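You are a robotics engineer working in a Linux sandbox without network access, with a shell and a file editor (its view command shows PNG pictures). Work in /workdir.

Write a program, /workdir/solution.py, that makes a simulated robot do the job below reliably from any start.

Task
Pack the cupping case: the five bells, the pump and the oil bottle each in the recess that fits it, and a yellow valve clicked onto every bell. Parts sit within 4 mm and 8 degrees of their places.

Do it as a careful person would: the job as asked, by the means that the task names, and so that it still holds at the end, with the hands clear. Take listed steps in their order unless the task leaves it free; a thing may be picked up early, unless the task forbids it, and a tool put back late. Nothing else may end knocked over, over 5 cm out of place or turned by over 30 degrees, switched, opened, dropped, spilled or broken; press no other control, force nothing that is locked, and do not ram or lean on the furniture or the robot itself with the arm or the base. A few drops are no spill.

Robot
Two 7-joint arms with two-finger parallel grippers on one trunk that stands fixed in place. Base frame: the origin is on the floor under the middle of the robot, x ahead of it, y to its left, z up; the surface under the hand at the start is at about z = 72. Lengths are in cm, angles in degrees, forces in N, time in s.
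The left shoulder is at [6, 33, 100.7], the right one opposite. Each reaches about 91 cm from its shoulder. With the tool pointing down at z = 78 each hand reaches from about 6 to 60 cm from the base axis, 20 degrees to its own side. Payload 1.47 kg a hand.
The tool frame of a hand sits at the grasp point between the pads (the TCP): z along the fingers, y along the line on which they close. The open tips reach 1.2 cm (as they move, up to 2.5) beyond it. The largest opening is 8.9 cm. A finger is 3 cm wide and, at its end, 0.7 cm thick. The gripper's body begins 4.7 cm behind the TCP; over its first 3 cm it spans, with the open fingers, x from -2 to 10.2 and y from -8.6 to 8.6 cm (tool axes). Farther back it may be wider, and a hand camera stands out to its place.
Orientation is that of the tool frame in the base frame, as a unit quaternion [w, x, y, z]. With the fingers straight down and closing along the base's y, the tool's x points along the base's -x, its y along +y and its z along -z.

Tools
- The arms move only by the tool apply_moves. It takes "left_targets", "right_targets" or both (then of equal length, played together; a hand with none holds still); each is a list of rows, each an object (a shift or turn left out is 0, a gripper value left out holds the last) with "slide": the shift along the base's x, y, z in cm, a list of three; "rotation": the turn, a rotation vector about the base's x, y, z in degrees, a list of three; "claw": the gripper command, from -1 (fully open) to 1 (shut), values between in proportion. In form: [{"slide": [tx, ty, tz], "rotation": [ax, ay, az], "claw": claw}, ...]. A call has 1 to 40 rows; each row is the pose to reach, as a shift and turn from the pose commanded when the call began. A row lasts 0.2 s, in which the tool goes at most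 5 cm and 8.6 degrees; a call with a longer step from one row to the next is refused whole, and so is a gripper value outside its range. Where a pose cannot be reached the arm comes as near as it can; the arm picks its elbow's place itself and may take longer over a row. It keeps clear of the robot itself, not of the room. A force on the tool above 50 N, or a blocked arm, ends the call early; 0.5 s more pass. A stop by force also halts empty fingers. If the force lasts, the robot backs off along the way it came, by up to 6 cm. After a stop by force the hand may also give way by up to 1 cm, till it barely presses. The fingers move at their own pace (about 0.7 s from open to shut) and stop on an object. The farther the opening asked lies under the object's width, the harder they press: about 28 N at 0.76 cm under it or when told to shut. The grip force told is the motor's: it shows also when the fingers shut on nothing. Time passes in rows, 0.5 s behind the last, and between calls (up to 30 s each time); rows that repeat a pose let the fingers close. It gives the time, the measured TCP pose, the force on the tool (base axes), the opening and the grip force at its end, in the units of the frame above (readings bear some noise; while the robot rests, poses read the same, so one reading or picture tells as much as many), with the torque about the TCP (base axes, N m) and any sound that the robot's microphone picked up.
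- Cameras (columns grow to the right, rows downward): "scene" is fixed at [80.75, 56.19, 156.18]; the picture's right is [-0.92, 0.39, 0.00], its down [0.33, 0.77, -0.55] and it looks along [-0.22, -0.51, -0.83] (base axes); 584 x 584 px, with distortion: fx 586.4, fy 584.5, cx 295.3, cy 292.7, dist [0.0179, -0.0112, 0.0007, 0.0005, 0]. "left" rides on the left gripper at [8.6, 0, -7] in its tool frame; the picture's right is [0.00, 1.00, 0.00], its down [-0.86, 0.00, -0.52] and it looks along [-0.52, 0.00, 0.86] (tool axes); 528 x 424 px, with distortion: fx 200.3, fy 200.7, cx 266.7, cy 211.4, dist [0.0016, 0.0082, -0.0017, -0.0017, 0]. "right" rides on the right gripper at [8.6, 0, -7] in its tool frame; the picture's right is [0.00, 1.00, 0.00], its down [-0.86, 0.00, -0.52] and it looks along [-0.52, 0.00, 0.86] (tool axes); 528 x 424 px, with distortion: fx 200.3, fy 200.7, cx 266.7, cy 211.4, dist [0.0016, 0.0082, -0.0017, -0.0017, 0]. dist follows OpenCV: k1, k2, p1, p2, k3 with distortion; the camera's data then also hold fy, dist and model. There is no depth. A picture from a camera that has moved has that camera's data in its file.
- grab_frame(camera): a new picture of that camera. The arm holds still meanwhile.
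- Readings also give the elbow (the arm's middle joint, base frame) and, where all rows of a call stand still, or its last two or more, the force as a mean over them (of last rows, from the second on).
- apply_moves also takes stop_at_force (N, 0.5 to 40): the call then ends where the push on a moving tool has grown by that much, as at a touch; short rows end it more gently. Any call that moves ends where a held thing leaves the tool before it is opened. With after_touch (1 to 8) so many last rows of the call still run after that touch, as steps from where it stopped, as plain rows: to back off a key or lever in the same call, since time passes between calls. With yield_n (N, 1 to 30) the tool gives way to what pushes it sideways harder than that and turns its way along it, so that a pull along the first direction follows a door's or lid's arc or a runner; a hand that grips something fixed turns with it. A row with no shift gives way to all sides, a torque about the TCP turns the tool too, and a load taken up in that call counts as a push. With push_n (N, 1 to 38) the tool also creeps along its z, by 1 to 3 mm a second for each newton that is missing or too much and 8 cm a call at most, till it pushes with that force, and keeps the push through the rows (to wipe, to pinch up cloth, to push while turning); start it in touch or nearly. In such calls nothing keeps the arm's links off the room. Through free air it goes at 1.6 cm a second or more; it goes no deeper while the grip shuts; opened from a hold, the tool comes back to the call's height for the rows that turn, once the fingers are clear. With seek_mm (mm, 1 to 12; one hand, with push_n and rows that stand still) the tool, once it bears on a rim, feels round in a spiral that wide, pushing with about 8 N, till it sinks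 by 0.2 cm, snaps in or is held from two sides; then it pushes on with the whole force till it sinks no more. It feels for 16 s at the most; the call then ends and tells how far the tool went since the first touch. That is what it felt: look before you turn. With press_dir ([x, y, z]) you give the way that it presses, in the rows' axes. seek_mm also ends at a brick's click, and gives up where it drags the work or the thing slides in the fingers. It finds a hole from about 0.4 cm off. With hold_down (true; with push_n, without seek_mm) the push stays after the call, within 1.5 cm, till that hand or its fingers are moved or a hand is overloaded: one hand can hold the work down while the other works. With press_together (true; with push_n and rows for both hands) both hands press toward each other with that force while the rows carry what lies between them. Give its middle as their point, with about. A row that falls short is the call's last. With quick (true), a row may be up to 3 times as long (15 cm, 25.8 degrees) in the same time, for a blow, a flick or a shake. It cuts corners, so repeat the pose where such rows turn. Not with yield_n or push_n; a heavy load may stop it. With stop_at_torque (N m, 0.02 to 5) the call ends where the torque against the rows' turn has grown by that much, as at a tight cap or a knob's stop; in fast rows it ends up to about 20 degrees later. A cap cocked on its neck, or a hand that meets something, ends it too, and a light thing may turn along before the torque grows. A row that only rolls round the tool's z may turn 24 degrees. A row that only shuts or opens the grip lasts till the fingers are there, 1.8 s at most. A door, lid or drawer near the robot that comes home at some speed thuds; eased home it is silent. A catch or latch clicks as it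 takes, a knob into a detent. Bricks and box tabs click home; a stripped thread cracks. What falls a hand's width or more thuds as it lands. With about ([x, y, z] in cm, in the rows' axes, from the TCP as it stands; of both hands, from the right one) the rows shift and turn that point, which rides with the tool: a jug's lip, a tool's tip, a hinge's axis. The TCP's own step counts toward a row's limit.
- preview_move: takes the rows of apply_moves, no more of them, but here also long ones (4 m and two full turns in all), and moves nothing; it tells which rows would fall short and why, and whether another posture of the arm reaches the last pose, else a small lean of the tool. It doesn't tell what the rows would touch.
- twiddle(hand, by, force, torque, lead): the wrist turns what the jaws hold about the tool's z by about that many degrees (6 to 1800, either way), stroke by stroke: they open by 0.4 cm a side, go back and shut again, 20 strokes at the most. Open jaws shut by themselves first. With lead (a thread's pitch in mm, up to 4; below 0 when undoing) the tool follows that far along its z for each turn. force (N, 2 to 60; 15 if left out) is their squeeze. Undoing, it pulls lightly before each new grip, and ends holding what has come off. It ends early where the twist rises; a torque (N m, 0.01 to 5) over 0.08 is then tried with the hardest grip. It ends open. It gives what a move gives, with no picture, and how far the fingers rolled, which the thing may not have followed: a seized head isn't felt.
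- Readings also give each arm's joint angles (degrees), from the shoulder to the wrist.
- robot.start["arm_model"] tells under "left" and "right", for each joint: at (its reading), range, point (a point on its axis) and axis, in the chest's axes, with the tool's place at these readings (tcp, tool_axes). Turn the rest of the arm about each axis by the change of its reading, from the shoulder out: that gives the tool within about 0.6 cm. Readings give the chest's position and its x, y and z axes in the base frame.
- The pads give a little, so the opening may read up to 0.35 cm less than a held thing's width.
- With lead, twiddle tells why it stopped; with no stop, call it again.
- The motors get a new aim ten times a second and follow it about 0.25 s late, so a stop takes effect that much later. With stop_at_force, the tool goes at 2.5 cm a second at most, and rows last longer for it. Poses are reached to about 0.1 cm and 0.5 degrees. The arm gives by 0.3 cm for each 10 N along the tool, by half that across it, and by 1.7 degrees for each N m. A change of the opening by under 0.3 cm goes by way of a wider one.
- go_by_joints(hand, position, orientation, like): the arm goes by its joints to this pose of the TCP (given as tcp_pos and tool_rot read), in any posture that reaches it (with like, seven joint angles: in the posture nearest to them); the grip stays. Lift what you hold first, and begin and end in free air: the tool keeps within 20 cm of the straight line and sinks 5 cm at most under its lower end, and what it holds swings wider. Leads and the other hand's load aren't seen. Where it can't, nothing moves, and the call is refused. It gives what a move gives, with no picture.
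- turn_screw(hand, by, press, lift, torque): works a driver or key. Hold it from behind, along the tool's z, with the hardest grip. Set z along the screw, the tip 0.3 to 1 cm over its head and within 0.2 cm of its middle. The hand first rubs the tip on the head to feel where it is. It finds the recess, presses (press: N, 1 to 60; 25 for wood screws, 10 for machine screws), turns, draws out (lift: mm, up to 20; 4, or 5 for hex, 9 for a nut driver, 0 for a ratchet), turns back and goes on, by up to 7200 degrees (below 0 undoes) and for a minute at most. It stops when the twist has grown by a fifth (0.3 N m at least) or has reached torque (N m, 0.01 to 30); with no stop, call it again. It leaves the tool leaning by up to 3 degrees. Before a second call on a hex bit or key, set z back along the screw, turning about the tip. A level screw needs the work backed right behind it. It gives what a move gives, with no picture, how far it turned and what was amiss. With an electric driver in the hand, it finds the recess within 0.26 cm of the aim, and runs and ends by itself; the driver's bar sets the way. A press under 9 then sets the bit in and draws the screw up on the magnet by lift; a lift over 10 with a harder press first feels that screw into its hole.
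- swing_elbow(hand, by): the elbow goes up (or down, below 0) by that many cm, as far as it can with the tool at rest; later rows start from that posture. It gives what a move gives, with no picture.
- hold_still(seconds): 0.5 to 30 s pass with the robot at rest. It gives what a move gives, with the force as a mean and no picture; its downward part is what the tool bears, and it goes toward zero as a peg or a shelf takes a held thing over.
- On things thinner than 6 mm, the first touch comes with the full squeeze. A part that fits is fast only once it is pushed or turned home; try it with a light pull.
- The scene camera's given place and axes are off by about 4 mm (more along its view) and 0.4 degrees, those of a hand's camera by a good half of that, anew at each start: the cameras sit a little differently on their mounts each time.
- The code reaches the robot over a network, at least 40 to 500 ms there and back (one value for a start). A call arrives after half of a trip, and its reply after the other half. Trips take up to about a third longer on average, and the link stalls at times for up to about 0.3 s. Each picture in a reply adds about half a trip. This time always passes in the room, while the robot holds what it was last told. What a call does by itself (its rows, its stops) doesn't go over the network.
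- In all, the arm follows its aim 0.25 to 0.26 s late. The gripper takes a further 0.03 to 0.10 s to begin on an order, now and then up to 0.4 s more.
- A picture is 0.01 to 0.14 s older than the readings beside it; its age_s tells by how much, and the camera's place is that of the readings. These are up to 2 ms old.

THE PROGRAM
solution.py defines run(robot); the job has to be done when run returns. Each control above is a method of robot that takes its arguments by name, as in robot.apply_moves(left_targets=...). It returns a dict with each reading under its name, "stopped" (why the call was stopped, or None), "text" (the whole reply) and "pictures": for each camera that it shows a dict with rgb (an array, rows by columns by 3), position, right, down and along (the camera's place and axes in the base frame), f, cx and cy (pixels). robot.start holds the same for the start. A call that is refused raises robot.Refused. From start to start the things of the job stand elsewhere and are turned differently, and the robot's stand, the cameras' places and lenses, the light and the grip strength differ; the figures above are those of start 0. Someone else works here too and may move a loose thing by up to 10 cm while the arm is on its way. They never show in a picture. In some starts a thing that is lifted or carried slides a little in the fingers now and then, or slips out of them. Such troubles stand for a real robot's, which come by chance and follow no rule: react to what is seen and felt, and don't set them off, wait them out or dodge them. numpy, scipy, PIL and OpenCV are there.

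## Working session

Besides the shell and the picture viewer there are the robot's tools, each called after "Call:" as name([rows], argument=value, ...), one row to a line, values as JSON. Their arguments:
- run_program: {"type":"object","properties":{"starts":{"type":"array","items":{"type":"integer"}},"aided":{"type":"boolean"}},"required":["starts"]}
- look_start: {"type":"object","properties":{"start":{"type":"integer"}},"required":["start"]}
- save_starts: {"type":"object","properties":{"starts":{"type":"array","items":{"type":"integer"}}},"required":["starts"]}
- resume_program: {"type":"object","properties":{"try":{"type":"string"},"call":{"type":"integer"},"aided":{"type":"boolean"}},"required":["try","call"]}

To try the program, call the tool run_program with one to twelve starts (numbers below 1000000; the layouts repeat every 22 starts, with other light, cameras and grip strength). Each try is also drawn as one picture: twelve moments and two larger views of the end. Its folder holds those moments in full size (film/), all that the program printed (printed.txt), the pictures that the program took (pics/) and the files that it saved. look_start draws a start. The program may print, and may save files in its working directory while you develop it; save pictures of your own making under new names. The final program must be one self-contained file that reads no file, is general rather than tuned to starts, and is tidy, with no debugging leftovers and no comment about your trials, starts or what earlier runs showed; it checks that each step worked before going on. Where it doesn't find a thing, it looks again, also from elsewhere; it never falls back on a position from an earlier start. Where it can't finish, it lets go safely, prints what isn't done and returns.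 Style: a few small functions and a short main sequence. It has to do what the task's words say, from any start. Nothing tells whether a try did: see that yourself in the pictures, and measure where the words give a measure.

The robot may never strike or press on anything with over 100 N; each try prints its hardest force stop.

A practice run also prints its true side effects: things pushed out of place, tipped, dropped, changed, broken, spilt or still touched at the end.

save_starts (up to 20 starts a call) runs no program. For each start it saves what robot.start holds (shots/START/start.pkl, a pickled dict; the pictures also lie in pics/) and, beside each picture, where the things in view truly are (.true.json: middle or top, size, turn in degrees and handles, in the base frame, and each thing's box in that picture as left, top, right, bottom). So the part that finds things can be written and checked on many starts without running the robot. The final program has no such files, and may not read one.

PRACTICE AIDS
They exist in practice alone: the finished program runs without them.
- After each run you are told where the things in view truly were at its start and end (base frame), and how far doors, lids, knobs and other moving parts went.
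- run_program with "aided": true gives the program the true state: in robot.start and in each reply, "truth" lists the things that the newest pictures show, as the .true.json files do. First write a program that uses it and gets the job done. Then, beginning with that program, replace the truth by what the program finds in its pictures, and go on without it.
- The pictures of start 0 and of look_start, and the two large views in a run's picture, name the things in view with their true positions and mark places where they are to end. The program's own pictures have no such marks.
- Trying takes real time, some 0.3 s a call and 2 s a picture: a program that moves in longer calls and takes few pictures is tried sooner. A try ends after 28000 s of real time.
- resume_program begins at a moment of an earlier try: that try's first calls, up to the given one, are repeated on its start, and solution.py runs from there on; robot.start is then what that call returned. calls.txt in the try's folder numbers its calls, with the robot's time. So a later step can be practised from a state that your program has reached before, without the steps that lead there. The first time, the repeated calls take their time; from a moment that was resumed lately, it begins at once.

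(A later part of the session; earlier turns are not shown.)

View /workdir/v/m1.png

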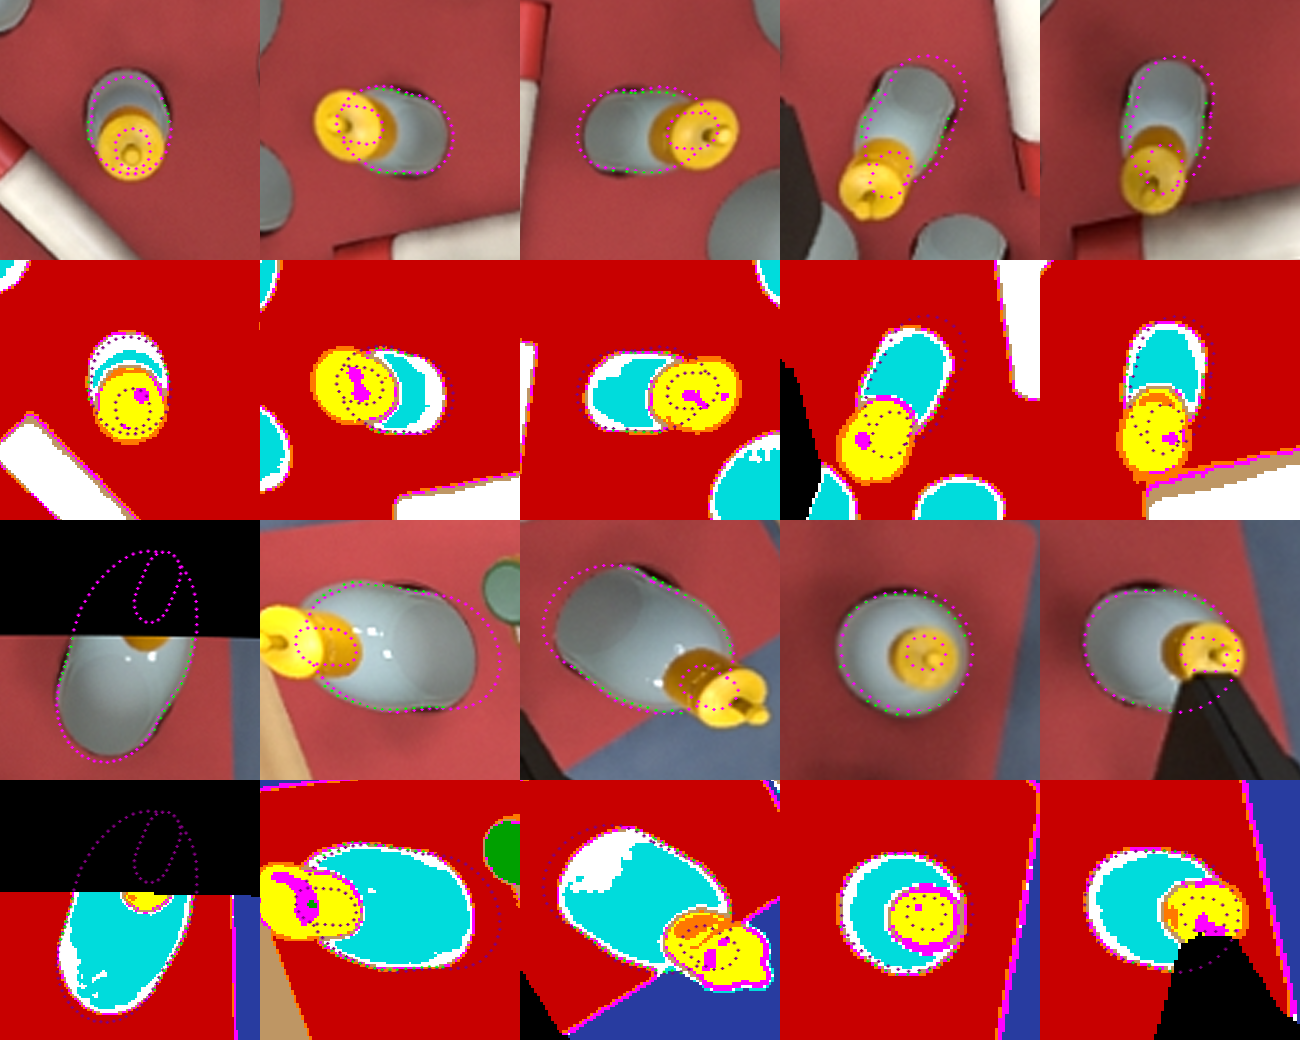

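```bash
cd /workdir; ls; ls dev runs; wc -l dev/main.py; sed -n 1,330p dev/main.py
```

```text
__pycache__
ba.py
col.py
col2.py
crop.py
dev
lib.py
mont.py
pics
runs
shots
solution.py
start0
tab.py
v
dev:
__pycache__
ed.py
main.py
p1.py
see.py
t1.py
t2.py
t3.py
t4.py
t5.py
t5b.py
t6.py
t7.py
table0.pkl
table11.pkl
table17.pkl
table18.pkl
table27.pkl
table3.pkl
table31.pkl
table36.pkl
table37.pkl
table4.pkl
table6.pkl
table9.pkl
util.py
valves.pkl
wrap.py

runs:
002_start1
004_start1
005_start1
006_start1
007_start0
007_start11
007_start17
007_start18
007_start27
007_start3
007_start31
007_start36
007_start37
007_start4
007_start6
007_start9
008_start1
009_start0
010_start0
010_start1
010_start3
010_start4
1009 dev/main.py
"""Packs the cupping case.

The hand cameras survey the table, and a model of each part is fitted to its outline in the pictures. Each part is then
carried to its place, by way of a free spot if it has to be stood up or handed over. A last survey checks the result.
A pose is a 4 x 4 matrix in the base frame; lengths are in cm and angles in degrees.
"""
from collections import Counter, namedtuple
from contextlib import suppress
from functools import cache

import cv2
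import numpy as np
from scipy import ndimage
from scipy.spatial.transform import Rotation

X, Y, UP = np.eye(3)
DOWNWARD = np.diag([1.0, -1.0, -1.0])
TABLE, BOARD_TOP, CASE_TOP, RECESS_FLOOR = 72.0, 72.9, 75.45, 74.1
SHOULDERS = {"left": np.array([6, 33, 100.7]), "right": np.array([6, -33, 100.7])}
PARKED_JOINTS = [0, -30, 0, 145, 0, 45, 0]
CABINET_FRONT, CABINET_BOTTOM = 21.5, 97.5
OPEN, FINGER_ROOM, PALM_ROW = 8.88, 1.1, 366
MARGINS, MARGIN_COSTS = (0.25, 0.5, 1.25), (1.2, 0.5)
TALLEST, TALLEST_PART, HOVER = 82.5, 79.5, 6
ROUNDS = 5
RANDOM = np.random.default_rng(0)

# The case seen from its middle. Round recesses: bell width: (x, y, radius). Others: (x, y, half length, half width).
ROUND_RECESSES = {5.8: (4.15, 8.93, 3.0), 5.1: (4.73, -0.5, 2.65), 4.4: (4.75, -9.45, 2.3), 3.7: (-3.0, 9.92, 1.95), 3.0: (-2.21, 2.97, 1.6)}
BOTTLE_RECESS, BARREL_SLOT, HANDLE_SLOT = (-1.81, -10.02, 1.16, 1.45), (-7.2, 0.25, 1.36, 6.9), (-7.2, -7.41, 2.45, 0.76)
CASE_FACE = (0, 0, 10.5, 14)

# Survey poses of the left hand, mirrored for the right: x and y from the case's middle, z, twist, tilt.
SURVEY = [(-22, 26, 93, 0, 25), (3, 26, 91, 0, 35), (6, 4, 90, 0, 35), (-6, 0, 88, 60, 15), (-6, 0, 88, -60, 15), (-24, 2, 92, 0, 25)]

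UNSEEN, WOOD, BLUE, RED, GLASS, WHITE, YELLOW, AMBER, GREEN, OTHER = (1 << k for k in range(10))
GROUND = WOOD | BLUE | RED
VALVE_HUE = np.array([0.79, 0.61, 0.08])


class Trouble(Exception):
    """A step did not work out; the table has to be looked over again."""


# Geometry

def turn(axis, degrees):
    return Rotation.from_rotvec(np.multiply.outer(degrees, axis), degrees=True).as_matrix()


def turn_vector(axes):
    return Rotation.from_matrix(axes).as_rotvec(degrees=True)


def pose(place=(0, 0, 0), axes=np.eye(3)):
    matrix = np.zeros(np.broadcast_shapes(np.shape(place)[:-1], np.shape(axes)[:-2]) + (4, 4))
    matrix[..., :3, :3], matrix[..., :3, 3], matrix[..., 3, 3] = axes, place, 1
    return matrix


def carry(at, points):
    return points @ np.swapaxes(at[..., :3, :3], -1, -2) + at[..., None, :3, 3]


def nudged(at, step):
    return pose(at[:3, 3] + step[:3], turn(step[3:], 1) @ at[:3, :3])


def raised(at, height):
    return pose(UP * height) @ at


def distance(one, other):
    return np.linalg.norm(one[..., :3, 3] - other[..., :3, 3], axis=-1)


def unit(vectors):
    return vectors / np.maximum(np.linalg.norm(vectors, axis=-1, keepdims=True), 1e-9)


def grid(*axes):
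    return np.stack(np.meshgrid(*axes, indexing="ij"), -1)


def pointing(heading, tilt):
    """Tool axes with the camera toward heading and the fingers tilted that way from straight down."""
    return turn(UP, heading) @ turn(Y, -tilt) @ DOWNWARD


def lathe(*rings):
    circle = turn(UP, np.arange(7.5, 360, 15)) @ X
    return np.array([radius * circle + z * UP for z, radius in rings])


def block(half_x, half_y, low, high, corner=0.25):
    return lathe((low, corner), (high, corner)) + np.sign(lathe((0, 1))) * [half_x - corner, half_y - corner, 0]


# The hand's shape, in the tool frame

def tip_depth(opening):
    return np.sqrt(5.5 ** 2 - (opening / 2 - 0.9) ** 2) - 3.0


def fingers(opening, section):
    """Points of both fingers, from a section of (distance out from the pad, distance back from the tip)."""
    return np.array([[(x, side * (opening / 2 + out), tip_depth(opening) - back) for out, back in section for x in np.linspace(-1.5, 1.5, 4)] for side in (-1, 1)])


PAD = [(0, 0), (0.7, 0), (1.3, 0.8), (1.4, 2), (1.5, 3.1), (1.5, 4.2), (0, 1), (0, 2), (0, 3.1), (0, 4.2)]
KNUCKLE = [(0, 4.2), (1.5, 4.2), (2.4, 4.8), (3.2, 5.3), (4.0, 5.8), (4.8, 6.3), (4.2, 7.8), (0, 7.8)]
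HOUSING = np.concatenate([
    [(x, y, z) for z, xs in ((-4.2, (-2.2, 0, 2.2)), (-6, (-3.2, 3.2)), (-8, (-3.6, 3.6)), (-11, (-4.2, 4.2)), (-14, (-4.5, 4.5))) for x in xs for y in np.linspace(-5.4, 5.4, 8)],
    [(x, y, z) for x, z in ((-4.8, -7.5), (-6.3, -7.5), (-6.3, -9.5), (-6.3, -12), (7, -6.8), (8.6, -5.8), (10.3, -5.7), (11.3, -7), (12, -8.6)) for y in np.linspace(-2.5, 2.5, 5)],
    lathe((-21, 8))[0] - 3.5 * X,
])


@cache
def hand_points(width):
    """The hand around a part of this width, from the approach till the fingers are shut on it."""
    return np.concatenate([*fingers(min(width + FINGER_ROOM, OPEN), PAD + KNUCKLE[2:]), *fingers(width, [(0.5, 0)]), HOUSING])


# The parts

def tipped(*angles, rolls=(0,), step=20):
    return [heading @ turn(Y, angle) @ turn(UP, roll) for angle in angles for roll in rolls for heading in turn(UP, np.arange(0, 360, step))]


class Kind:
    """A kind of part, about its middle and with z along its axis.

    pieces: convex rings of points with their colours; rests: the ways it can lie; stops: the ways to set it down for a new grasp;
    spin: the turn about z that leaves it the same;
    closings: (axis along which the fingers can close, width there, step of the approach angle); band: the stretch of z to hold it by.
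    """

    def __init__(self, name, pieces, rests, stops, spin, closings, band):
        self.name, self.pieces, self.rests, self.stops, self.width = name, pieces, np.array(rests), stops, closings[0][1]
        self.points = np.concatenate([rings.reshape(-1, 3) for _, rings in pieces])
        self.spins = pose(axes=turn(UP, np.arange(0, 360, spin)))
        options = [self.grasps_about(axis, width, angle, band) for axis, width, step in closings for angle in range(0, 360, step)]
        self.grasps, self.grasp_costs, self.grasp_widths = map(np.array, zip(*options))

    def grasps_about(self, axis, width, angle, band):
        """Tool poses of one orientation, each with a cost for how little of the part the pads would hold."""
        across = np.cross(axis, UP) if abs(axis[2]) < 0.5 else X
        axes = np.c_[across, axis, np.cross(across, axis)] @ turn(Y, angle)
        line = np.linspace(*band, 15)[:, None] * UP
        middle = line.mean(0) if abs(axis[2]) < 0.5 else np.zeros(3)
        offsets = grid(np.linspace(-1.2, 1.2, 7), [0], tip_depth(width) - np.arange(0, 2.8, 0.22)).reshape(-1, 3)
        tools = pose(middle - offsets @ axes.T, axes)
        x, _, z = np.moveaxis(carry(np.linalg.inv(tools), line), -1, 0)
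        held = (np.minimum(1.5 - abs(x), 2 - abs(tip_depth(width) - 2 - z)) / 0.7).clip(0, 1).mean(1) * (np.ptp(band) if abs(axis[2]) < 0.5 else 0.5)
        clear = carry(np.linalg.inv(tools), self.points)[..., 2].min(1) > -4
        return tools, np.where((held > 0.25) & clear, 1.2 / np.maximum(held, 0.25), np.inf), width


def bell(width):
    wall = width / 2 - 0.1
    dome = [(z, 0.5 + (wall - 0.5) * share) for z, share in ((-2.75, 1), (0.3, 1), (0.75, 0.93), (1.42, 0.75), (1.93, 0.42), (2.2, 0))]
    pieces = [(GLASS | WHITE, lathe(*dome)), (GLASS | WHITE, lathe((-3.17, width / 2), (-2.75, width / 2))), (WHITE, lathe((2.24, 0.53), (3.15, 0.5)))]
    ends = [(UP, 6.4, 360), (-UP, 6.4, 360)] * (width < 3.5)
    return Kind(f"{width} cm bell", pieces, [np.eye(3), *tipped(14, step=90), *tipped(91, 111)], [np.eye(3), *tipped(91, step=45)], 15, [(Y, width - 0.1, 5), *ends], (-2.7, 0.2))


BELLS = {width: bell(width) for width in ROUND_RECESSES}
VALVE = Kind("valve", [(YELLOW, lathe((-1.25, 0.9), (0.22, 0.91), (0.45, 0.7))), (YELLOW, lathe((0.45, 0.19), (1.2, 0.24)))],
             [np.eye(3), *tipped(90, 126, step=30)], [np.eye(3), *tipped(90, step=45)], 15, [(Y, 1.9, 5), (UP, 2.5, 360), (-UP, 2.5, 360)], (-1.25, 0.25))
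BOTTLE = Kind("oil bottle", [(AMBER | WHITE | OTHER, block(1.3, 1.0, -3.2, 1.7)), (GREEN, lathe((1.85, 0.79), (3.25, 0.79)))],
              [*tipped(0)[:9], *tipped(90, rolls=(0, 90), step=15)], [*tipped(0, step=45)[:4], *tipped(90, rolls=(0, 90), step=45)], 180, [(Y, 2.1, 5), (X, 2.7, 5), (UP, 6.5, 15), (-UP, 6.5, 15)], (-2.8, 1.6))
PUMP = Kind("pump", [(WHITE, lathe((-4.97, 1.26), (5.0, 1.26))), (RED, lathe((-7.5, 1.15), (-4.97, 1.22))), (RED, block(2.27, 1.1, 6.33, 7.45))],
            tipped(90, rolls=(90,), step=8), tipped(90, rolls=(90,), step=45), 180, [(turn(UP, roll) @ X, 2.5, 10) for roll in (0, -9, 9, -18, 18)], (-2.5, 2.5))

SEATS = {BELLS[width]: pose([x, y, RECESS_FLOOR + 3.2 - CASE_TOP]) for width, (x, y, _) in ROUND_RECESSES.items()}
SEATS[PUMP] = pose([BARREL_SLOT[0], -0.5, RECESS_FLOOR + 1.25 - CASE_TOP], turn(X, 90))
SEATS[BOTTLE] = pose([*BOTTLE_RECESS[:2], RECESS_FLOOR + 3.25 - CASE_TOP], turn(UP, 90))
VALVE_SEAT = pose(3.4 * UP)
DROPS = {PUMP: 0.7}  # The fingers cannot enter its slot, so it falls the last bit.


def misfit(kind, at, goal):
    """How far a part is from its goal: across, in height and in angle."""
    offset = at[:3, 3] - goal[:3, 3]
    if len(kind.spins) > 2:
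        return np.hypot(*offset[:2]), offset[2], np.degrees(np.arccos(min(1, at[:3, 2] @ goal[:3, 2])))
    return np.hypot(*offset[:2]), offset[2], np.linalg.norm(turn_vector((goal @ kind.spins)[:, :3, :3] @ at[:3, :3].T), axis=1).min()


# Pictures

def colour_gains(pictures):
    """Gains that take the camera's colour cast out, judged by the wood and the board."""
    pixels = np.concatenate([picture["rgb"][:240:3, ::3].reshape(-1, 3) for picture in pictures]) + 1.0
    red, blue = np.log(pixels[:, ::2] / pixels[:, 1:2]).T
    wood, board = pixels[(red > 0) & (red < 0.45) & (blue < -0.12) & (blue > -0.7)], pixels[(blue - red > 0.1) & (blue > 0)]
    if min(len(wood), len(board)) < 50:
        return np.ones(3)
    return np.sqrt([190, 155, 110] / np.median(wood, 0) * [96, 110, 130] / np.median(board, 0))


def label_colours(rgb):
    log = np.log(cv2.GaussianBlur(rgb, (0, 0), 0.7) + 4)
    red, blue, light = log[..., 0] - log[..., 1], log[..., 2] - log[..., 1], log.max(2)
    rules = {
        UNSEEN: light < 2.5,
        GREEN: (red < 0) & (blue < -0.07) & (red + blue < -0.17),
        RED: (red > 0.42) & (blue > -0.3),
        YELLOW: (red > 0.1) & (red < 0.42) & (blue < -0.85),
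        AMBER: red > 0.28,
        BLUE: (red < -0.03) & (blue > 0.095),
        GLASS: (red < -0.03) & (red > -0.25),
        WHITE: (abs(red) < 0.1) & (abs(blue) < 0.14),
        WOOD: (red > 0.08) & (abs(blue + 1.6 * red) < 0.22),
    }
    return np.select(list(rules.values()), list(rules), OTHER).astype(np.uint16)


def hull_of(pixels):
    return cv2.convexHull(pixels.clip(-2000, 2000).round().astype(np.int32))


class View:
    """An undistorted, colour-labelled picture of a hand camera, with the hand itself masked out."""

    def __init__(self, picture, gains, mount, ground=None):
        self.hand, self.ground = picture["hand"], ground
        self.lens = np.array([[picture["f"], 0, picture["cx"]], [0, picture["fy"], picture["cy"]], [0, 0, 1]])
        maps = cv2.initUndistortRectifyMap(self.lens, np.array(picture["dist"]), None, self.lens, picture["rgb"].shape[1::-1], cv2.CV_32FC1)
        balanced = picture["rgb"] * np.where(picture["rgb"].min(2, keepdims=True) > 235, gains.mean(), gains)
        self.rgb = cv2.remap(balanced.astype(np.float32), *maps, cv2.INTER_CUBIC).clip(0)
        self.nominal = pose(picture["position"], np.array([picture[axis] for axis in ("right", "down", "along")]).T)
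        self.mount(mount)
        hand = np.zeros(self.rgb.shape[:2], np.uint8)
        for piece in (*fingers(picture["opening"], PAD), *fingers(picture["opening"], KNUCKLE)):
            cv2.fillConvexPoly(hand, hull_of(self.project(carry(picture["tool"], piece))), 1)
        self.labels = label_colours(self.rgb)
        self.labels[(cv2.dilate(hand, np.ones((17, 17))) > 0) & (self.rgb.max(2) < 75)] = UNSEEN
        self.labels[PALM_ROW:] = self.labels[0] = self.labels[:, [0, -1]] = UNSEEN

    def mount(self, error):
        at = self.nominal @ nudged(pose(), error)
        self.place, self.axes = at[:3, 3], at[:3, :3]

    def project(self, points):
        rays = (points - self.place) @ (self.axes @ self.lens.T)
        return rays[..., :2] / np.maximum(rays[..., 2:], 0.01)

    def label_at(self, pixels):
        rows, columns = self.labels.shape
        return self.labels[(pixels[..., 1] + 0.5).clip(0, rows - 1).astype(int), (pixels[..., 0] + 0.5).clip(0, columns - 1).astype(int)]

    def behind_case(self, points):
        entries = points + (self.place - points) * (CASE_TOP - points[:, 2:]) / (self.place[2] - points[:, 2:])
        return (points[:, 2] < CASE_TOP - 0.25) & (height_at(self.ground, entries) > CASE_TOP - 0.1)

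    def shows(self, at):
        return self.label_at(self.project(at[:3, 3])) != UNSEEN and (at[:3, 3] - self.place) @ self.axes[:, 2] > 5


def labels_at(views, points):
    return np.array([view.label_at(view.project(points)) for view in views])


def share(labels, colours):
    """Of the views that see a point, the share that see it in one of these colours."""
    return ((labels & colours) > 0).sum(0) / ((labels != UNSEEN).sum(0) + 0.3)


def nearest(views, at, count=5):
    return sorted((view for view in views if view.shows(at)), key=lambda view: np.linalg.norm(view.place - at[:3, 3]))[:count]


# Fitting outlines to edges

Edges = namedtuple("Edges", "points rates offsets found seen")


def find_edges(view, points, normals, reach, colours=None):
    """Looks up to reach px along each normal for the border of these colours, or else of the case's bright red top.

    offsets tell how far out it lies (px), rates how many px that changes for each cm the point moves along x, y and z.
    """
    def beside(mask, outward):
        return ndimage.convolve1d((mask > 0) * 1.0, ([0] * 8 + [0.2] * 5)[::-1 if outward else 1], 1, mode="nearest")

    pixels, steps, each = view.project(points), np.arange(-reach - 3, reach + 3.1, 0.5), np.arange(len(points))
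    probes = (pixels[:, None] + steps[:, None] * normals[:, None]).astype(np.float32)
    labels = view.label_at(probes)
    slope = 2 * ndimage.gaussian_filter1d(cv2.remap(view.rgb, probes[..., 0], probes[..., 1], cv2.INTER_LINEAR), 1.5, 1, 1, mode="nearest")
    if colours is None:
        strength = (slope[..., 1] - slope[..., 0]) * (beside(labels & RED, False) > 0.7) * (beside(labels & (GLASS | YELLOW), True) < 0.5)
    else:
        shading = 0.85 * (slope @ VALVE_HUE)[..., None] * VALVE_HUE * (colours == YELLOW)
        strength = np.linalg.norm(slope - shading, axis=2) * (beside(labels & colours, False) - beside(labels & colours, True))
    strength = strength.clip(0) * ~ndimage.maximum_filter1d(labels == UNSEEN, 9, 1)
    best = (strength * np.exp(-(steps / reach) ** 2))[:, 6:-6].argmax(1) + 6
    before, peak, after = (strength[each, best + k] for k in (-1, 0, 1))
    offsets = steps[best] + (0.25 * (after - before) / np.maximum(2 * peak - before - after, 1e-6)).clip(-0.5, 0.5)
    rates = np.stack([((view.project(points + 0.01 * axis) - pixels) * normals).sum(1) * 100 for axis in np.eye(3)], 1)
    seen = (labels[:, abs(steps) < 2.1] != UNSEEN).all(1) & ((colours != RED) | (labels[:, -1] & (WOOD | BLUE | WHITE) > 0))
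    if colours:
        seen &= ~view.behind_case(points)
    return Edges(points, rates, offsets, seen & (peak > 3), seen)


def outline(view, points):
    """Evenly spread points on a convex piece's outline in a view, with their outward normals."""
    pixels = view.project(points)
    corners = cv2.convexHull(pixels.astype(np.float32), returnPoints=False)[:, 0]
    corners = np.r_[corners, corners[0]]
    sides = np.diff(pixels[corners], axis=0)
    way = np.r_[0, np.linalg.norm(sides, axis=1).cumsum()]
    marks = np.linspace(0, way[-1], int(np.clip(way[-1] / 3, 8, 70)), endpoint=False)
    normals = unit(sides[np.searchsorted(way, marks, "right") - 1][:, ::-1] * [1, -1])
    return np.stack([np.interp(marks, way, column) for column in points[corners].T], 1), normals


def outlines(view, kind, at):
    """Each piece's outline, less what lies within another piece that is in front of it or of the same colour."""
    eye = (view.place - at[:3, 3]) @ at[:3, 2]
    pieces = [(colours, rings[:, 0, 2], *outline(view, carry(at, rings.reshape(-1, 3)))) for colours, rings in kind.pieces]
    for colours, levels, points, normals in pieces:
        free = np.ones(len(points), bool)
        for other_colours, other_levels, others, sides in pieces:
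            in_front = eye > levels.max() if other_levels.mean() > levels.mean() else eye < levels.min()
            if others is not points and (in_front or other_colours == colours):
                free &= (view.project(points) @ sides.T - (view.project(others) * sides).sum(1)).max(1) > 0
        if free.any():
```

```bash
cd /workdir; sed -n 330,660p dev/main.py
```

```text
        if free.any():
            yield colours, points[free], normals[free]


def joined(edges):
    return Edges(*map(np.concatenate, zip(*edges)))


def part_edges(view, kind, at, reach):
    pixels = max(2, round(reach * view.lens[0, 0] / max(5, (at[:3, 3] - view.place) @ view.axes[:, 2])))
    return joined(find_edges(view, points, normals, pixels, colours) for colours, points, normals in outlines(view, kind, at))


def levers(edges, pivot):
    """How the found edges' offsets change with a shift and a turn about the pivot."""
    return np.c_[edges.rates, np.radians(np.cross(edges.points - pivot, edges.rates))][edges.found]


def robust_step(rows, offsets, scale, prior, pull):
    """The step that best explains the offsets, outliers aside, against a prior that draws it toward pull."""
    step = np.zeros(len(pull))
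    for spread in (4 * scale, 2 * scale, scale, scale):
        weighted = rows.T / (1 + ((offsets - rows @ step) / spread) ** 2)
        step = np.linalg.solve(weighted @ rows + prior, weighted @ offsets + prior @ pull)
    return step


def fit(views, kind, start, spread, frame=np.eye(3)):
    """Moves a part from start, which is trusted to spread (cm, then degrees, along frame's axes), onto its edges."""
    axes = np.kron(np.eye(2), frame)
    at, moved, prior = start, np.zeros(6), 4 * axes / np.square(spread) @ axes.T
    for reach in (0.6, 0.4, 0.25, 0.15, 0.15):
        edges = joined(part_edges(view, kind, at, reach) for view in views)
        step = robust_step(levers(edges, at[:3, 3]), edges.offsets[edges.found], 4 * reach, prior, -moved)
        at, moved = nudged(at, step), moved + step
    return at


def support(views, kind, at):
    """The share of the part's visible outline that lies on an edge of its colours."""
    edges = joined(part_edges(view, kind, at, 0.25) for view in views)
    close = abs(edges.offsets) < np.maximum(1, 0.1 * np.linalg.norm(edges.rates, axis=1))
    return (edges.found & close).sum() / (edges.seen.sum() + 10)


@cache
def case_outline():
    """Points along the edges of the case's red top, each with its direction away from the red."""
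    ring = lathe((0, 1))[0]
    marks = [([x, y, 0] + radius * way, -way) for x, y, radius in ROUND_RECESSES.values() for way in ring]
    for (x, y, *half), sense in ((BOTTLE_RECESS, -1), (BARREL_SLOT, -1), (HANDLE_SLOT, -1), (CASE_FACE, 1)):
        for way, along in ((X, Y), (Y, X), (-X, Y), (-Y, X)):
            marks += [([x, y, 0] + (way + t * along) * [*half, 0], sense * way) for t in np.linspace(-0.8, 0.8, 3 + int(2 * along[:2] @ half))]
    return np.array(marks).transpose(1, 0, 2)


def case_edges(view, case, reach):
    points, outward = carry(case, case_outline()[0]), case_outline()[1] @ case[:3, :3].T
    along = view.project(points + 0.01 * np.cross(UP, outward)) - view.project(points)
    return find_edges(view, points, unit(along[:, ::-1] * [-1, 1]), reach)


def fit_case(views, case, mounts, play=0.35):
    """Fits the case's pose, and within play the cameras' errors on their mounts, to the case's edges."""
    prior, errors = np.diag(1 / np.r_[1, 1, 1e-4, 1e-3, 1e-3, 3, [play] * 12] ** 2), np.zeros((2, 6))
    for reach in (7, 5, 4, 3, 2, 2):
        rows, offsets = [], []
        for view in views:
            edges = case_edges(view, case, reach)
            own = (-levers(edges, view.place).reshape(-1, 2, 3) @ view.axes).reshape(-1, 6)
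            rows.append(np.hstack([levers(edges, case[:3, 3])] + [own * (hand == view.hand) for hand in mounts]))
            offsets += list(edges.offsets[edges.found])
        step = robust_step(np.vstack(rows), np.array(offsets), reach / 5, prior, -np.r_[np.zeros(6), errors.ravel()])
        case, errors = nudged(case, step[:6]), errors + step[6:].reshape(2, 6)
        fitted = {hand: mounts[hand] + error for hand, error in zip(mounts, errors)}
        for view in views:
            view.mount(fitted[view.hand])
    return case, fitted, (np.abs(offsets) < 0.7).sum()


# Height maps of the table

CELL, CORNER = 0.25, np.array([20.0, -70.0])
PLAN = grid(np.arange(CORNER[0], 110, CELL), np.arange(CORNER[1], 70, CELL), [0.0])[:, :, 0]


def height_at(heights, points):
    cells = ((points[..., :2] - CORNER) / CELL + 0.5).astype(np.int32)
    return heights[cells[..., 0].clip(0, len(heights) - 1), cells[..., 1].clip(0, heights.shape[1] - 1)]


def draw(heights, points, height):
    cv2.fillConvexPoly(heights, hull_of((points.reshape(-1, 3)[:, 1::-1] - CORNER[::-1]) / CELL), float(height))


def disc(radius):
    return cv2.getStructuringElement(cv2.MORPH_ELLIPSE, (2 * round(radius / CELL) + 1,) * 2)


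def rectangle_of(views, colour, height):
    """The pose and half sizes of the rectangle around the largest patch of a colour; its long side is along y."""
    mask = share(labels_at(views, PLAN + height * UP), colour) > 0.5
    patches, count = ndimage.label(cv2.morphologyEx(mask.astype(np.uint8), cv2.MORPH_OPEN, disc(0.25)))
    if not count:
        raise Trouble("the case and its board are not in sight")
    middle, size, angle = cv2.minAreaRect(np.argwhere(patches == np.bincount(patches[patches > 0]).argmax()).astype(np.int32))
    heading = (angle + 90 * (size[0] > size[1]) + 90) % 180 - 90
    return pose([*(CORNER + np.array(middle) * CELL), height], turn(UP, heading)), np.sort(size) * CELL / 2


def ground_heights(views, case):
    heights = np.full(PLAN.shape[:2], TABLE, np.float32)
    board, half = rectangle_of(views, BLUE, BOARD_TOP)
    draw(heights, carry(board, block(*half + 0.4, 0, 0)), BOARD_TOP)
    draw(heights, carry(case, block(10.9, 14.4, 0, 0)), CASE_TOP)
    for x, y, radius in ROUND_RECESSES.values():
        draw(heights, carry(case, lathe((0, radius - CELL)) + [x, y, 0]), RECESS_FLOOR)
    for x, y, *half in (BOTTLE_RECESS, BARREL_SLOT, HANDLE_SLOT):
        draw(heights, carry(case, block(*np.array(half) - CELL, 0, 0) + [x, y, 0]), RECESS_FLOOR)
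    return heights


def cloth_heights(points, labels, ground):
    """The heights of things beside the board that are neither wood nor as small as a part."""
    filled = (share(labels, OTHER | GREEN | YELLOW | BLUE) > 0.55) & (share(labels, WOOD) < 0.2) & (height_at(ground, points) == TABLE)
    tops, heights = (filled * points[..., 2]).max(2), np.zeros_like(ground)
    cells = ((points[:, :, 0, :2] - CORNER) / CELL + 0.5).astype(int).clip(0, np.array(ground.shape) - 1)
    heights[cells[..., 0], cells[..., 1]] = tops
    return cv2.morphologyEx(cv2.dilate(heights, np.ones((3, 3))), cv2.MORPH_OPEN, disc(2.25))


# Finding the parts

class Part:
    def __init__(self, kind, at, views, handicap=0.0):
        self.kind, self.at, self.views = kind, at, views
        self.score = support(views, kind, at) - handicap


def peaks(points, score, blur, apart, count):
    score = ndimage.gaussian_filter(score, blur / 0.5, mode="constant")
    points, score = points[score > 0.18], score[score > 0.18]
    while score.any() and count:
        top = points[score.argmax()]
        score, count = score * (np.linalg.norm(points - top, axis=1) > apart), count - 1
        yield top


def guesses(views, kind, seed, anchor):
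    """The few poses, with anchor (a place on the part's axis) near seed, in which the part covers most of its own colours."""
    shifts = grid((-0.3, 0.3), (-0.3, 0.3), np.linspace(-3, 3, 7) if kind is PUMP else (-0.5, 0, 0.5)).reshape(-1, 3) - anchor * UP
    poses, score = pose(seed, kind.rests)[:, None] @ pose(shifts), 0
    for colours, rings in kind.pieces:
        middle = rings.mean((0, 1))
        labels = labels_at(views, carry(poses, np.concatenate([middle + (rings[:, ::4].reshape(-1, 3) - middle) * scale for scale in (0.45, 0.85)])))
        score += (share(labels, colours) - share(labels, GROUND & ~colours)).mean(-1) * np.ptp(rings, axis=(0, 1)).prod() ** 0.3
    best = np.argsort(-score.max(1))[:None if kind is VALVE else 3 if kind in (BOTTLE, PUMP) else 1]
    return [poses[k, score[k].argmax()] for k in {0, *best}]


def interpretations(views, kind, start, floor):
    """A part fitted freely from start, and one fitted as resting on the floor in the way that start does."""
    def gap(at):
        points = carry(at, kind.points)
        return (points[:, 2] - height_at(floor, points)).min()

    free = fit(views, kind, start, [1, 1, 1, 15, 15, 15])
    resting = pose(free[:3, 3], start[:3, :3])
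    resting = fit(views, kind, raised(resting, -gap(resting)), [1, 1, 0.02, 0.3, 0.3, 20])
    return [Part(kind, free, views, 0.07 + 0.5 * max(0, -gap(free) - 0.15)), Part(kind, resting, views, 0.14 * (kind is PUMP))]


def seated(views, kind, goal):
    return Part(kind, fit(views, kind, goal, [0.2, 0.2, 0.3 if kind is VALVE and len(views) > 1 else 0.03, 1, 1, 2]), views)


def distinct(candidates):
    """The best candidates that do not overlap, no more of a kind than there are."""
    parts = []
    for part in sorted(candidates, key=lambda part: -part.score):
        apart = all(distance(part.at, other.at) > (0.75 * min(part.kind.width, other.kind.width)) + 0.3 * abs(part.kind.width - other.kind.width) for other in parts)
        if part.score > 0.33 and apart and sum(other.kind is part.kind for other in parts) < (len(BELLS) if part.kind is VALVE else 1):
            parts.append(part)
    return parts


class Table:
    """What a survey shows: the case, the ground, the cloths and the parts."""

    def __init__(self, views, case):
        self.case, self.ground = case, ground_heights(views, case)
        self.floor = cv2.erode(self.ground, disc(0.25))
        for view in views:
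            view.ground = self.ground
        points = grid(np.arange(26, case[0, 3] + 31, 0.5), case[1, 3] + np.arange(-52, 52, 0.5), TABLE + np.arange(0.25, 10.5, 0.5))
        labels = labels_at(views, points)
        self.cloth = cloth_heights(points, labels, self.ground)
        solid = (share(labels, GROUND) < 0.3) & (height_at(self.cloth, points) == 0) & (points[..., 2] > height_at(self.floor, points))
        candidates = [seated(near, kind, case @ seat) for kind, seat in SEATS.items() if (near := nearest(views, case @ seat))]
        for kinds, colour, anchor, *size in ((BELLS.values(), GLASS, -0.5, 0.8, 4, 8), ([VALVE], YELLOW, -0.4, 0.4, 1.8, 12), ([BOTTLE], GREEN, 2.5, 0.3, 2, 3), ([BOTTLE], AMBER, -0.7, 0.6, 3, 2), ([PUMP], WHITE, -0.3, 0.7, 4, 4)):
            for seed in peaks(points, share(labels, colour) * solid, *size):
                near = nearest(views, pose(seed))
                for kind in kinds if len(near) > 1 else ():
                    for start in guesses(near, kind, seed, anchor):
                        candidates += interpretations(near, kind, start, self.floor)
        necks = [part.at @ VALVE_SEAT for part in distinct(candidates) if part.kind in BELLS.values()]
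        self.parts = distinct(candidates + [seated(near, VALVE, neck) for neck in necks if (near := nearest(views, neck))])

    def heights(self, without=None):
        tops = np.zeros_like(self.ground)
        rings = [carry(part.at, piece) for part in self.parts if part is not without for _, piece in part.kind.pieces]
        for section in sorted((piece[k:k + 2] for piece in rings for k in range(len(piece) - 1)), key=lambda section: section[..., 2].max()):
            draw(tops, section, section[..., 2].max())
        return np.maximum(self.ground, tops)

    def airspace(self):
        return cv2.dilate(np.maximum(self.heights(), self.cloth), disc(2.5))

    def surroundings(self, part):
        """Height maps of all but this part, grown by each of the margins, and of the cloths."""
        heights = self.heights(part)
        return np.dstack([cv2.dilate(heights, disc(margin)) + 0.6 * margin for margin in MARGINS] + [self.cloth])

    def free_spot(self, part):
        """A flat, roomy place on the table that both hands reach."""
        heights = np.maximum(self.heights(part), self.cloth)
        level = ndimage.distance_transform_edt(cv2.morphologyEx(heights, cv2.MORPH_GRADIENT, disc(0.25)) == 0) * CELL
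        room = ndimage.distance_transform_edt(heights < BOARD_TOP + 0.1) * CELL
        score = level.clip(0, 4.5) + 0.6 * room.clip(0, 11) - 0.15 * np.linalg.norm(PLAN - 45 * X, axis=2)
        best = np.unravel_index(np.where(PLAN[..., 0] > self.case[0, 3] - 29, score, -np.inf).argmax(), score.shape)
        return PLAN[best] + heights[best] * UP

    def part_at(self, kind, goal):
        for part in self.parts:
            across, height, angle = misfit(kind, part.at, goal)
            if part.kind is kind and across < 0.3 and abs(height) < 0.27 and angle < 6:
                return part

    def goal(self, job):
        """The pose that a job's part is to end in; None for a valve whose bell is not packed yet."""
        if job.kind is not VALVE:
            return self.case @ SEATS[job.kind]
        bell = self.part_at(job.bell, self.case @ SEATS[job.bell])
        return bell and pose(bell.at[:3, 3]) @ VALVE_SEAT

    def is_done(self, job):
        return self.goal(job) is not None and self.part_at(job.kind, self.goal(job)) is not None

    def loose(self, kind):
        """The parts of a kind, less the valves that are on a bell."""
        mounted = [self.part_at(VALVE, part.at @ VALVE_SEAT) for part in self.parts if part.kind in BELLS.values()]
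        return [part for part in self.parts if part.kind is kind and part not in mounted]

    def follow(self, view, arm, job):
        """Corrects the poses of the case and of a job's bell from a close view."""
        bell = job.bell and self.part_at(job.bell, self.case @ SEATS[job.bell])
        case, _, agreeing = fit_case([view], self.case, dict.fromkeys(SHOULDERS, arm.mount), 0.001)
        if agreeing < 40 or distance(case, self.case) > 0.8:
            raise Trouble("the case has moved")
        self.case = case
        if bell:
            bell.at = seated([view], job.bell, case @ SEATS[job.bell]).at
        if self.goal(job) is None:
            raise Trouble(f"the {job.bell.name} has moved")


Job = namedtuple("Job", "name kind bell")
JOBS = [Job(f"{kind.name} into its recess", kind, None) for kind in SEATS] + [Job(f"valve onto the {kind.name}", VALVE, kind) for kind in BELLS.values()]


# The arms

def bearing(hand, tools):
    return np.degrees(np.arctan2(tools[..., 1, 3] - SHOULDERS[hand][1], tools[..., 0, 3] - SHOULDERS[hand][0]))


def twist_of(hand, tools):
    """The tool's heading, counted from the line out from the shoulder."""
    heading = np.degrees(np.arctan2(tools[..., 1, 0] + tools[..., 0, 1], tools[..., 0, 0] - tools[..., 1, 1]))
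    return (heading - bearing(hand, tools) + 180) % 360 - 180


def route(hand, start, end, pace):
    """Poses from start to end, eased and at most pace cm apart, in which the wrist never twists through its back."""
    ends = np.array([start, end])
    headings = bearing(hand, ends) + twist_of(hand, ends)
    first, last = np.c_[ends[:, :3, 3], turn_vector(ends[:, :3, :3] @ DOWNWARD @ turn(UP, -headings)), headings]
    change = last - first
    length = max(np.linalg.norm(change[:3]) / pace, (np.linalg.norm(change[3:6]) + abs(change[6])) / 7)
    shares = np.r_[0, np.convolve(np.ones(int(length) + 1), np.ones(3)).cumsum()]
    steps = first + shares[:, None] / shares[-1] * change
    return pose(steps[:, :3], turn(steps[:, 3:6], 1) @ turn(UP, steps[:, 6]) @ DOWNWARD)


def reach_of(hand, tools):
    """How far the arm is stretched from shoulder to wrist."""
    wrist = tools[..., :3, 3] - 24.7 * tools[..., :3, 2] - SHOULDERS[hand]
    return np.hypot(wrist[..., 2], np.hypot(wrist[..., 0], wrist[..., 1]) - 7.6)


def within_reach(hand, tool, limit):
    return pose(unit(SHOULDERS[hand] - tool[:3, 3]) * [1, 1, 0] * max(0, reach_of(hand, tool) - limit)) @ tool


def headroom(points, case):
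    """How far these points may rise before they near the cabinet that hangs behind the case."""
    return (CABINET_BOTTOM + 1.5 * (case[0, 3] + CABINET_FRONT - points[..., 0]).clip(0) - points[..., 2]).min(-1)


def drawn_back(tool, height):
    """The tool raised by about this height without the fingers sweeping sideways."""
    closing = tool[:3, 1]
    return pose(height * (UP - closing[2] * closing)) @ tool


class Arm:
    def __init__(self, robot, hand):
        self.robot, self.hand, self.side, self.reading = robot, hand, np.sign(SHOULDERS[hand][1]), robot.start
        self.home, self.gains, self.mount = pose([40, 40 * self.side, 100], pointing(0, 10)), np.ones(3), np.zeros(6)

    @property
    def tool(self):
        return pose(self.reading[f"{self.hand}_tcp_pos"], Rotation.from_quat(np.roll(self.reading[f"{self.hand}_tool_rot"], -1)).as_matrix())

    @property
    def opening(self):
        return self.reading[f"{self.hand}_width"]

    def holds(self):
        return self.opening > 0.4 and self.reading[f"{self.hand}_finger_force"] > 5
```

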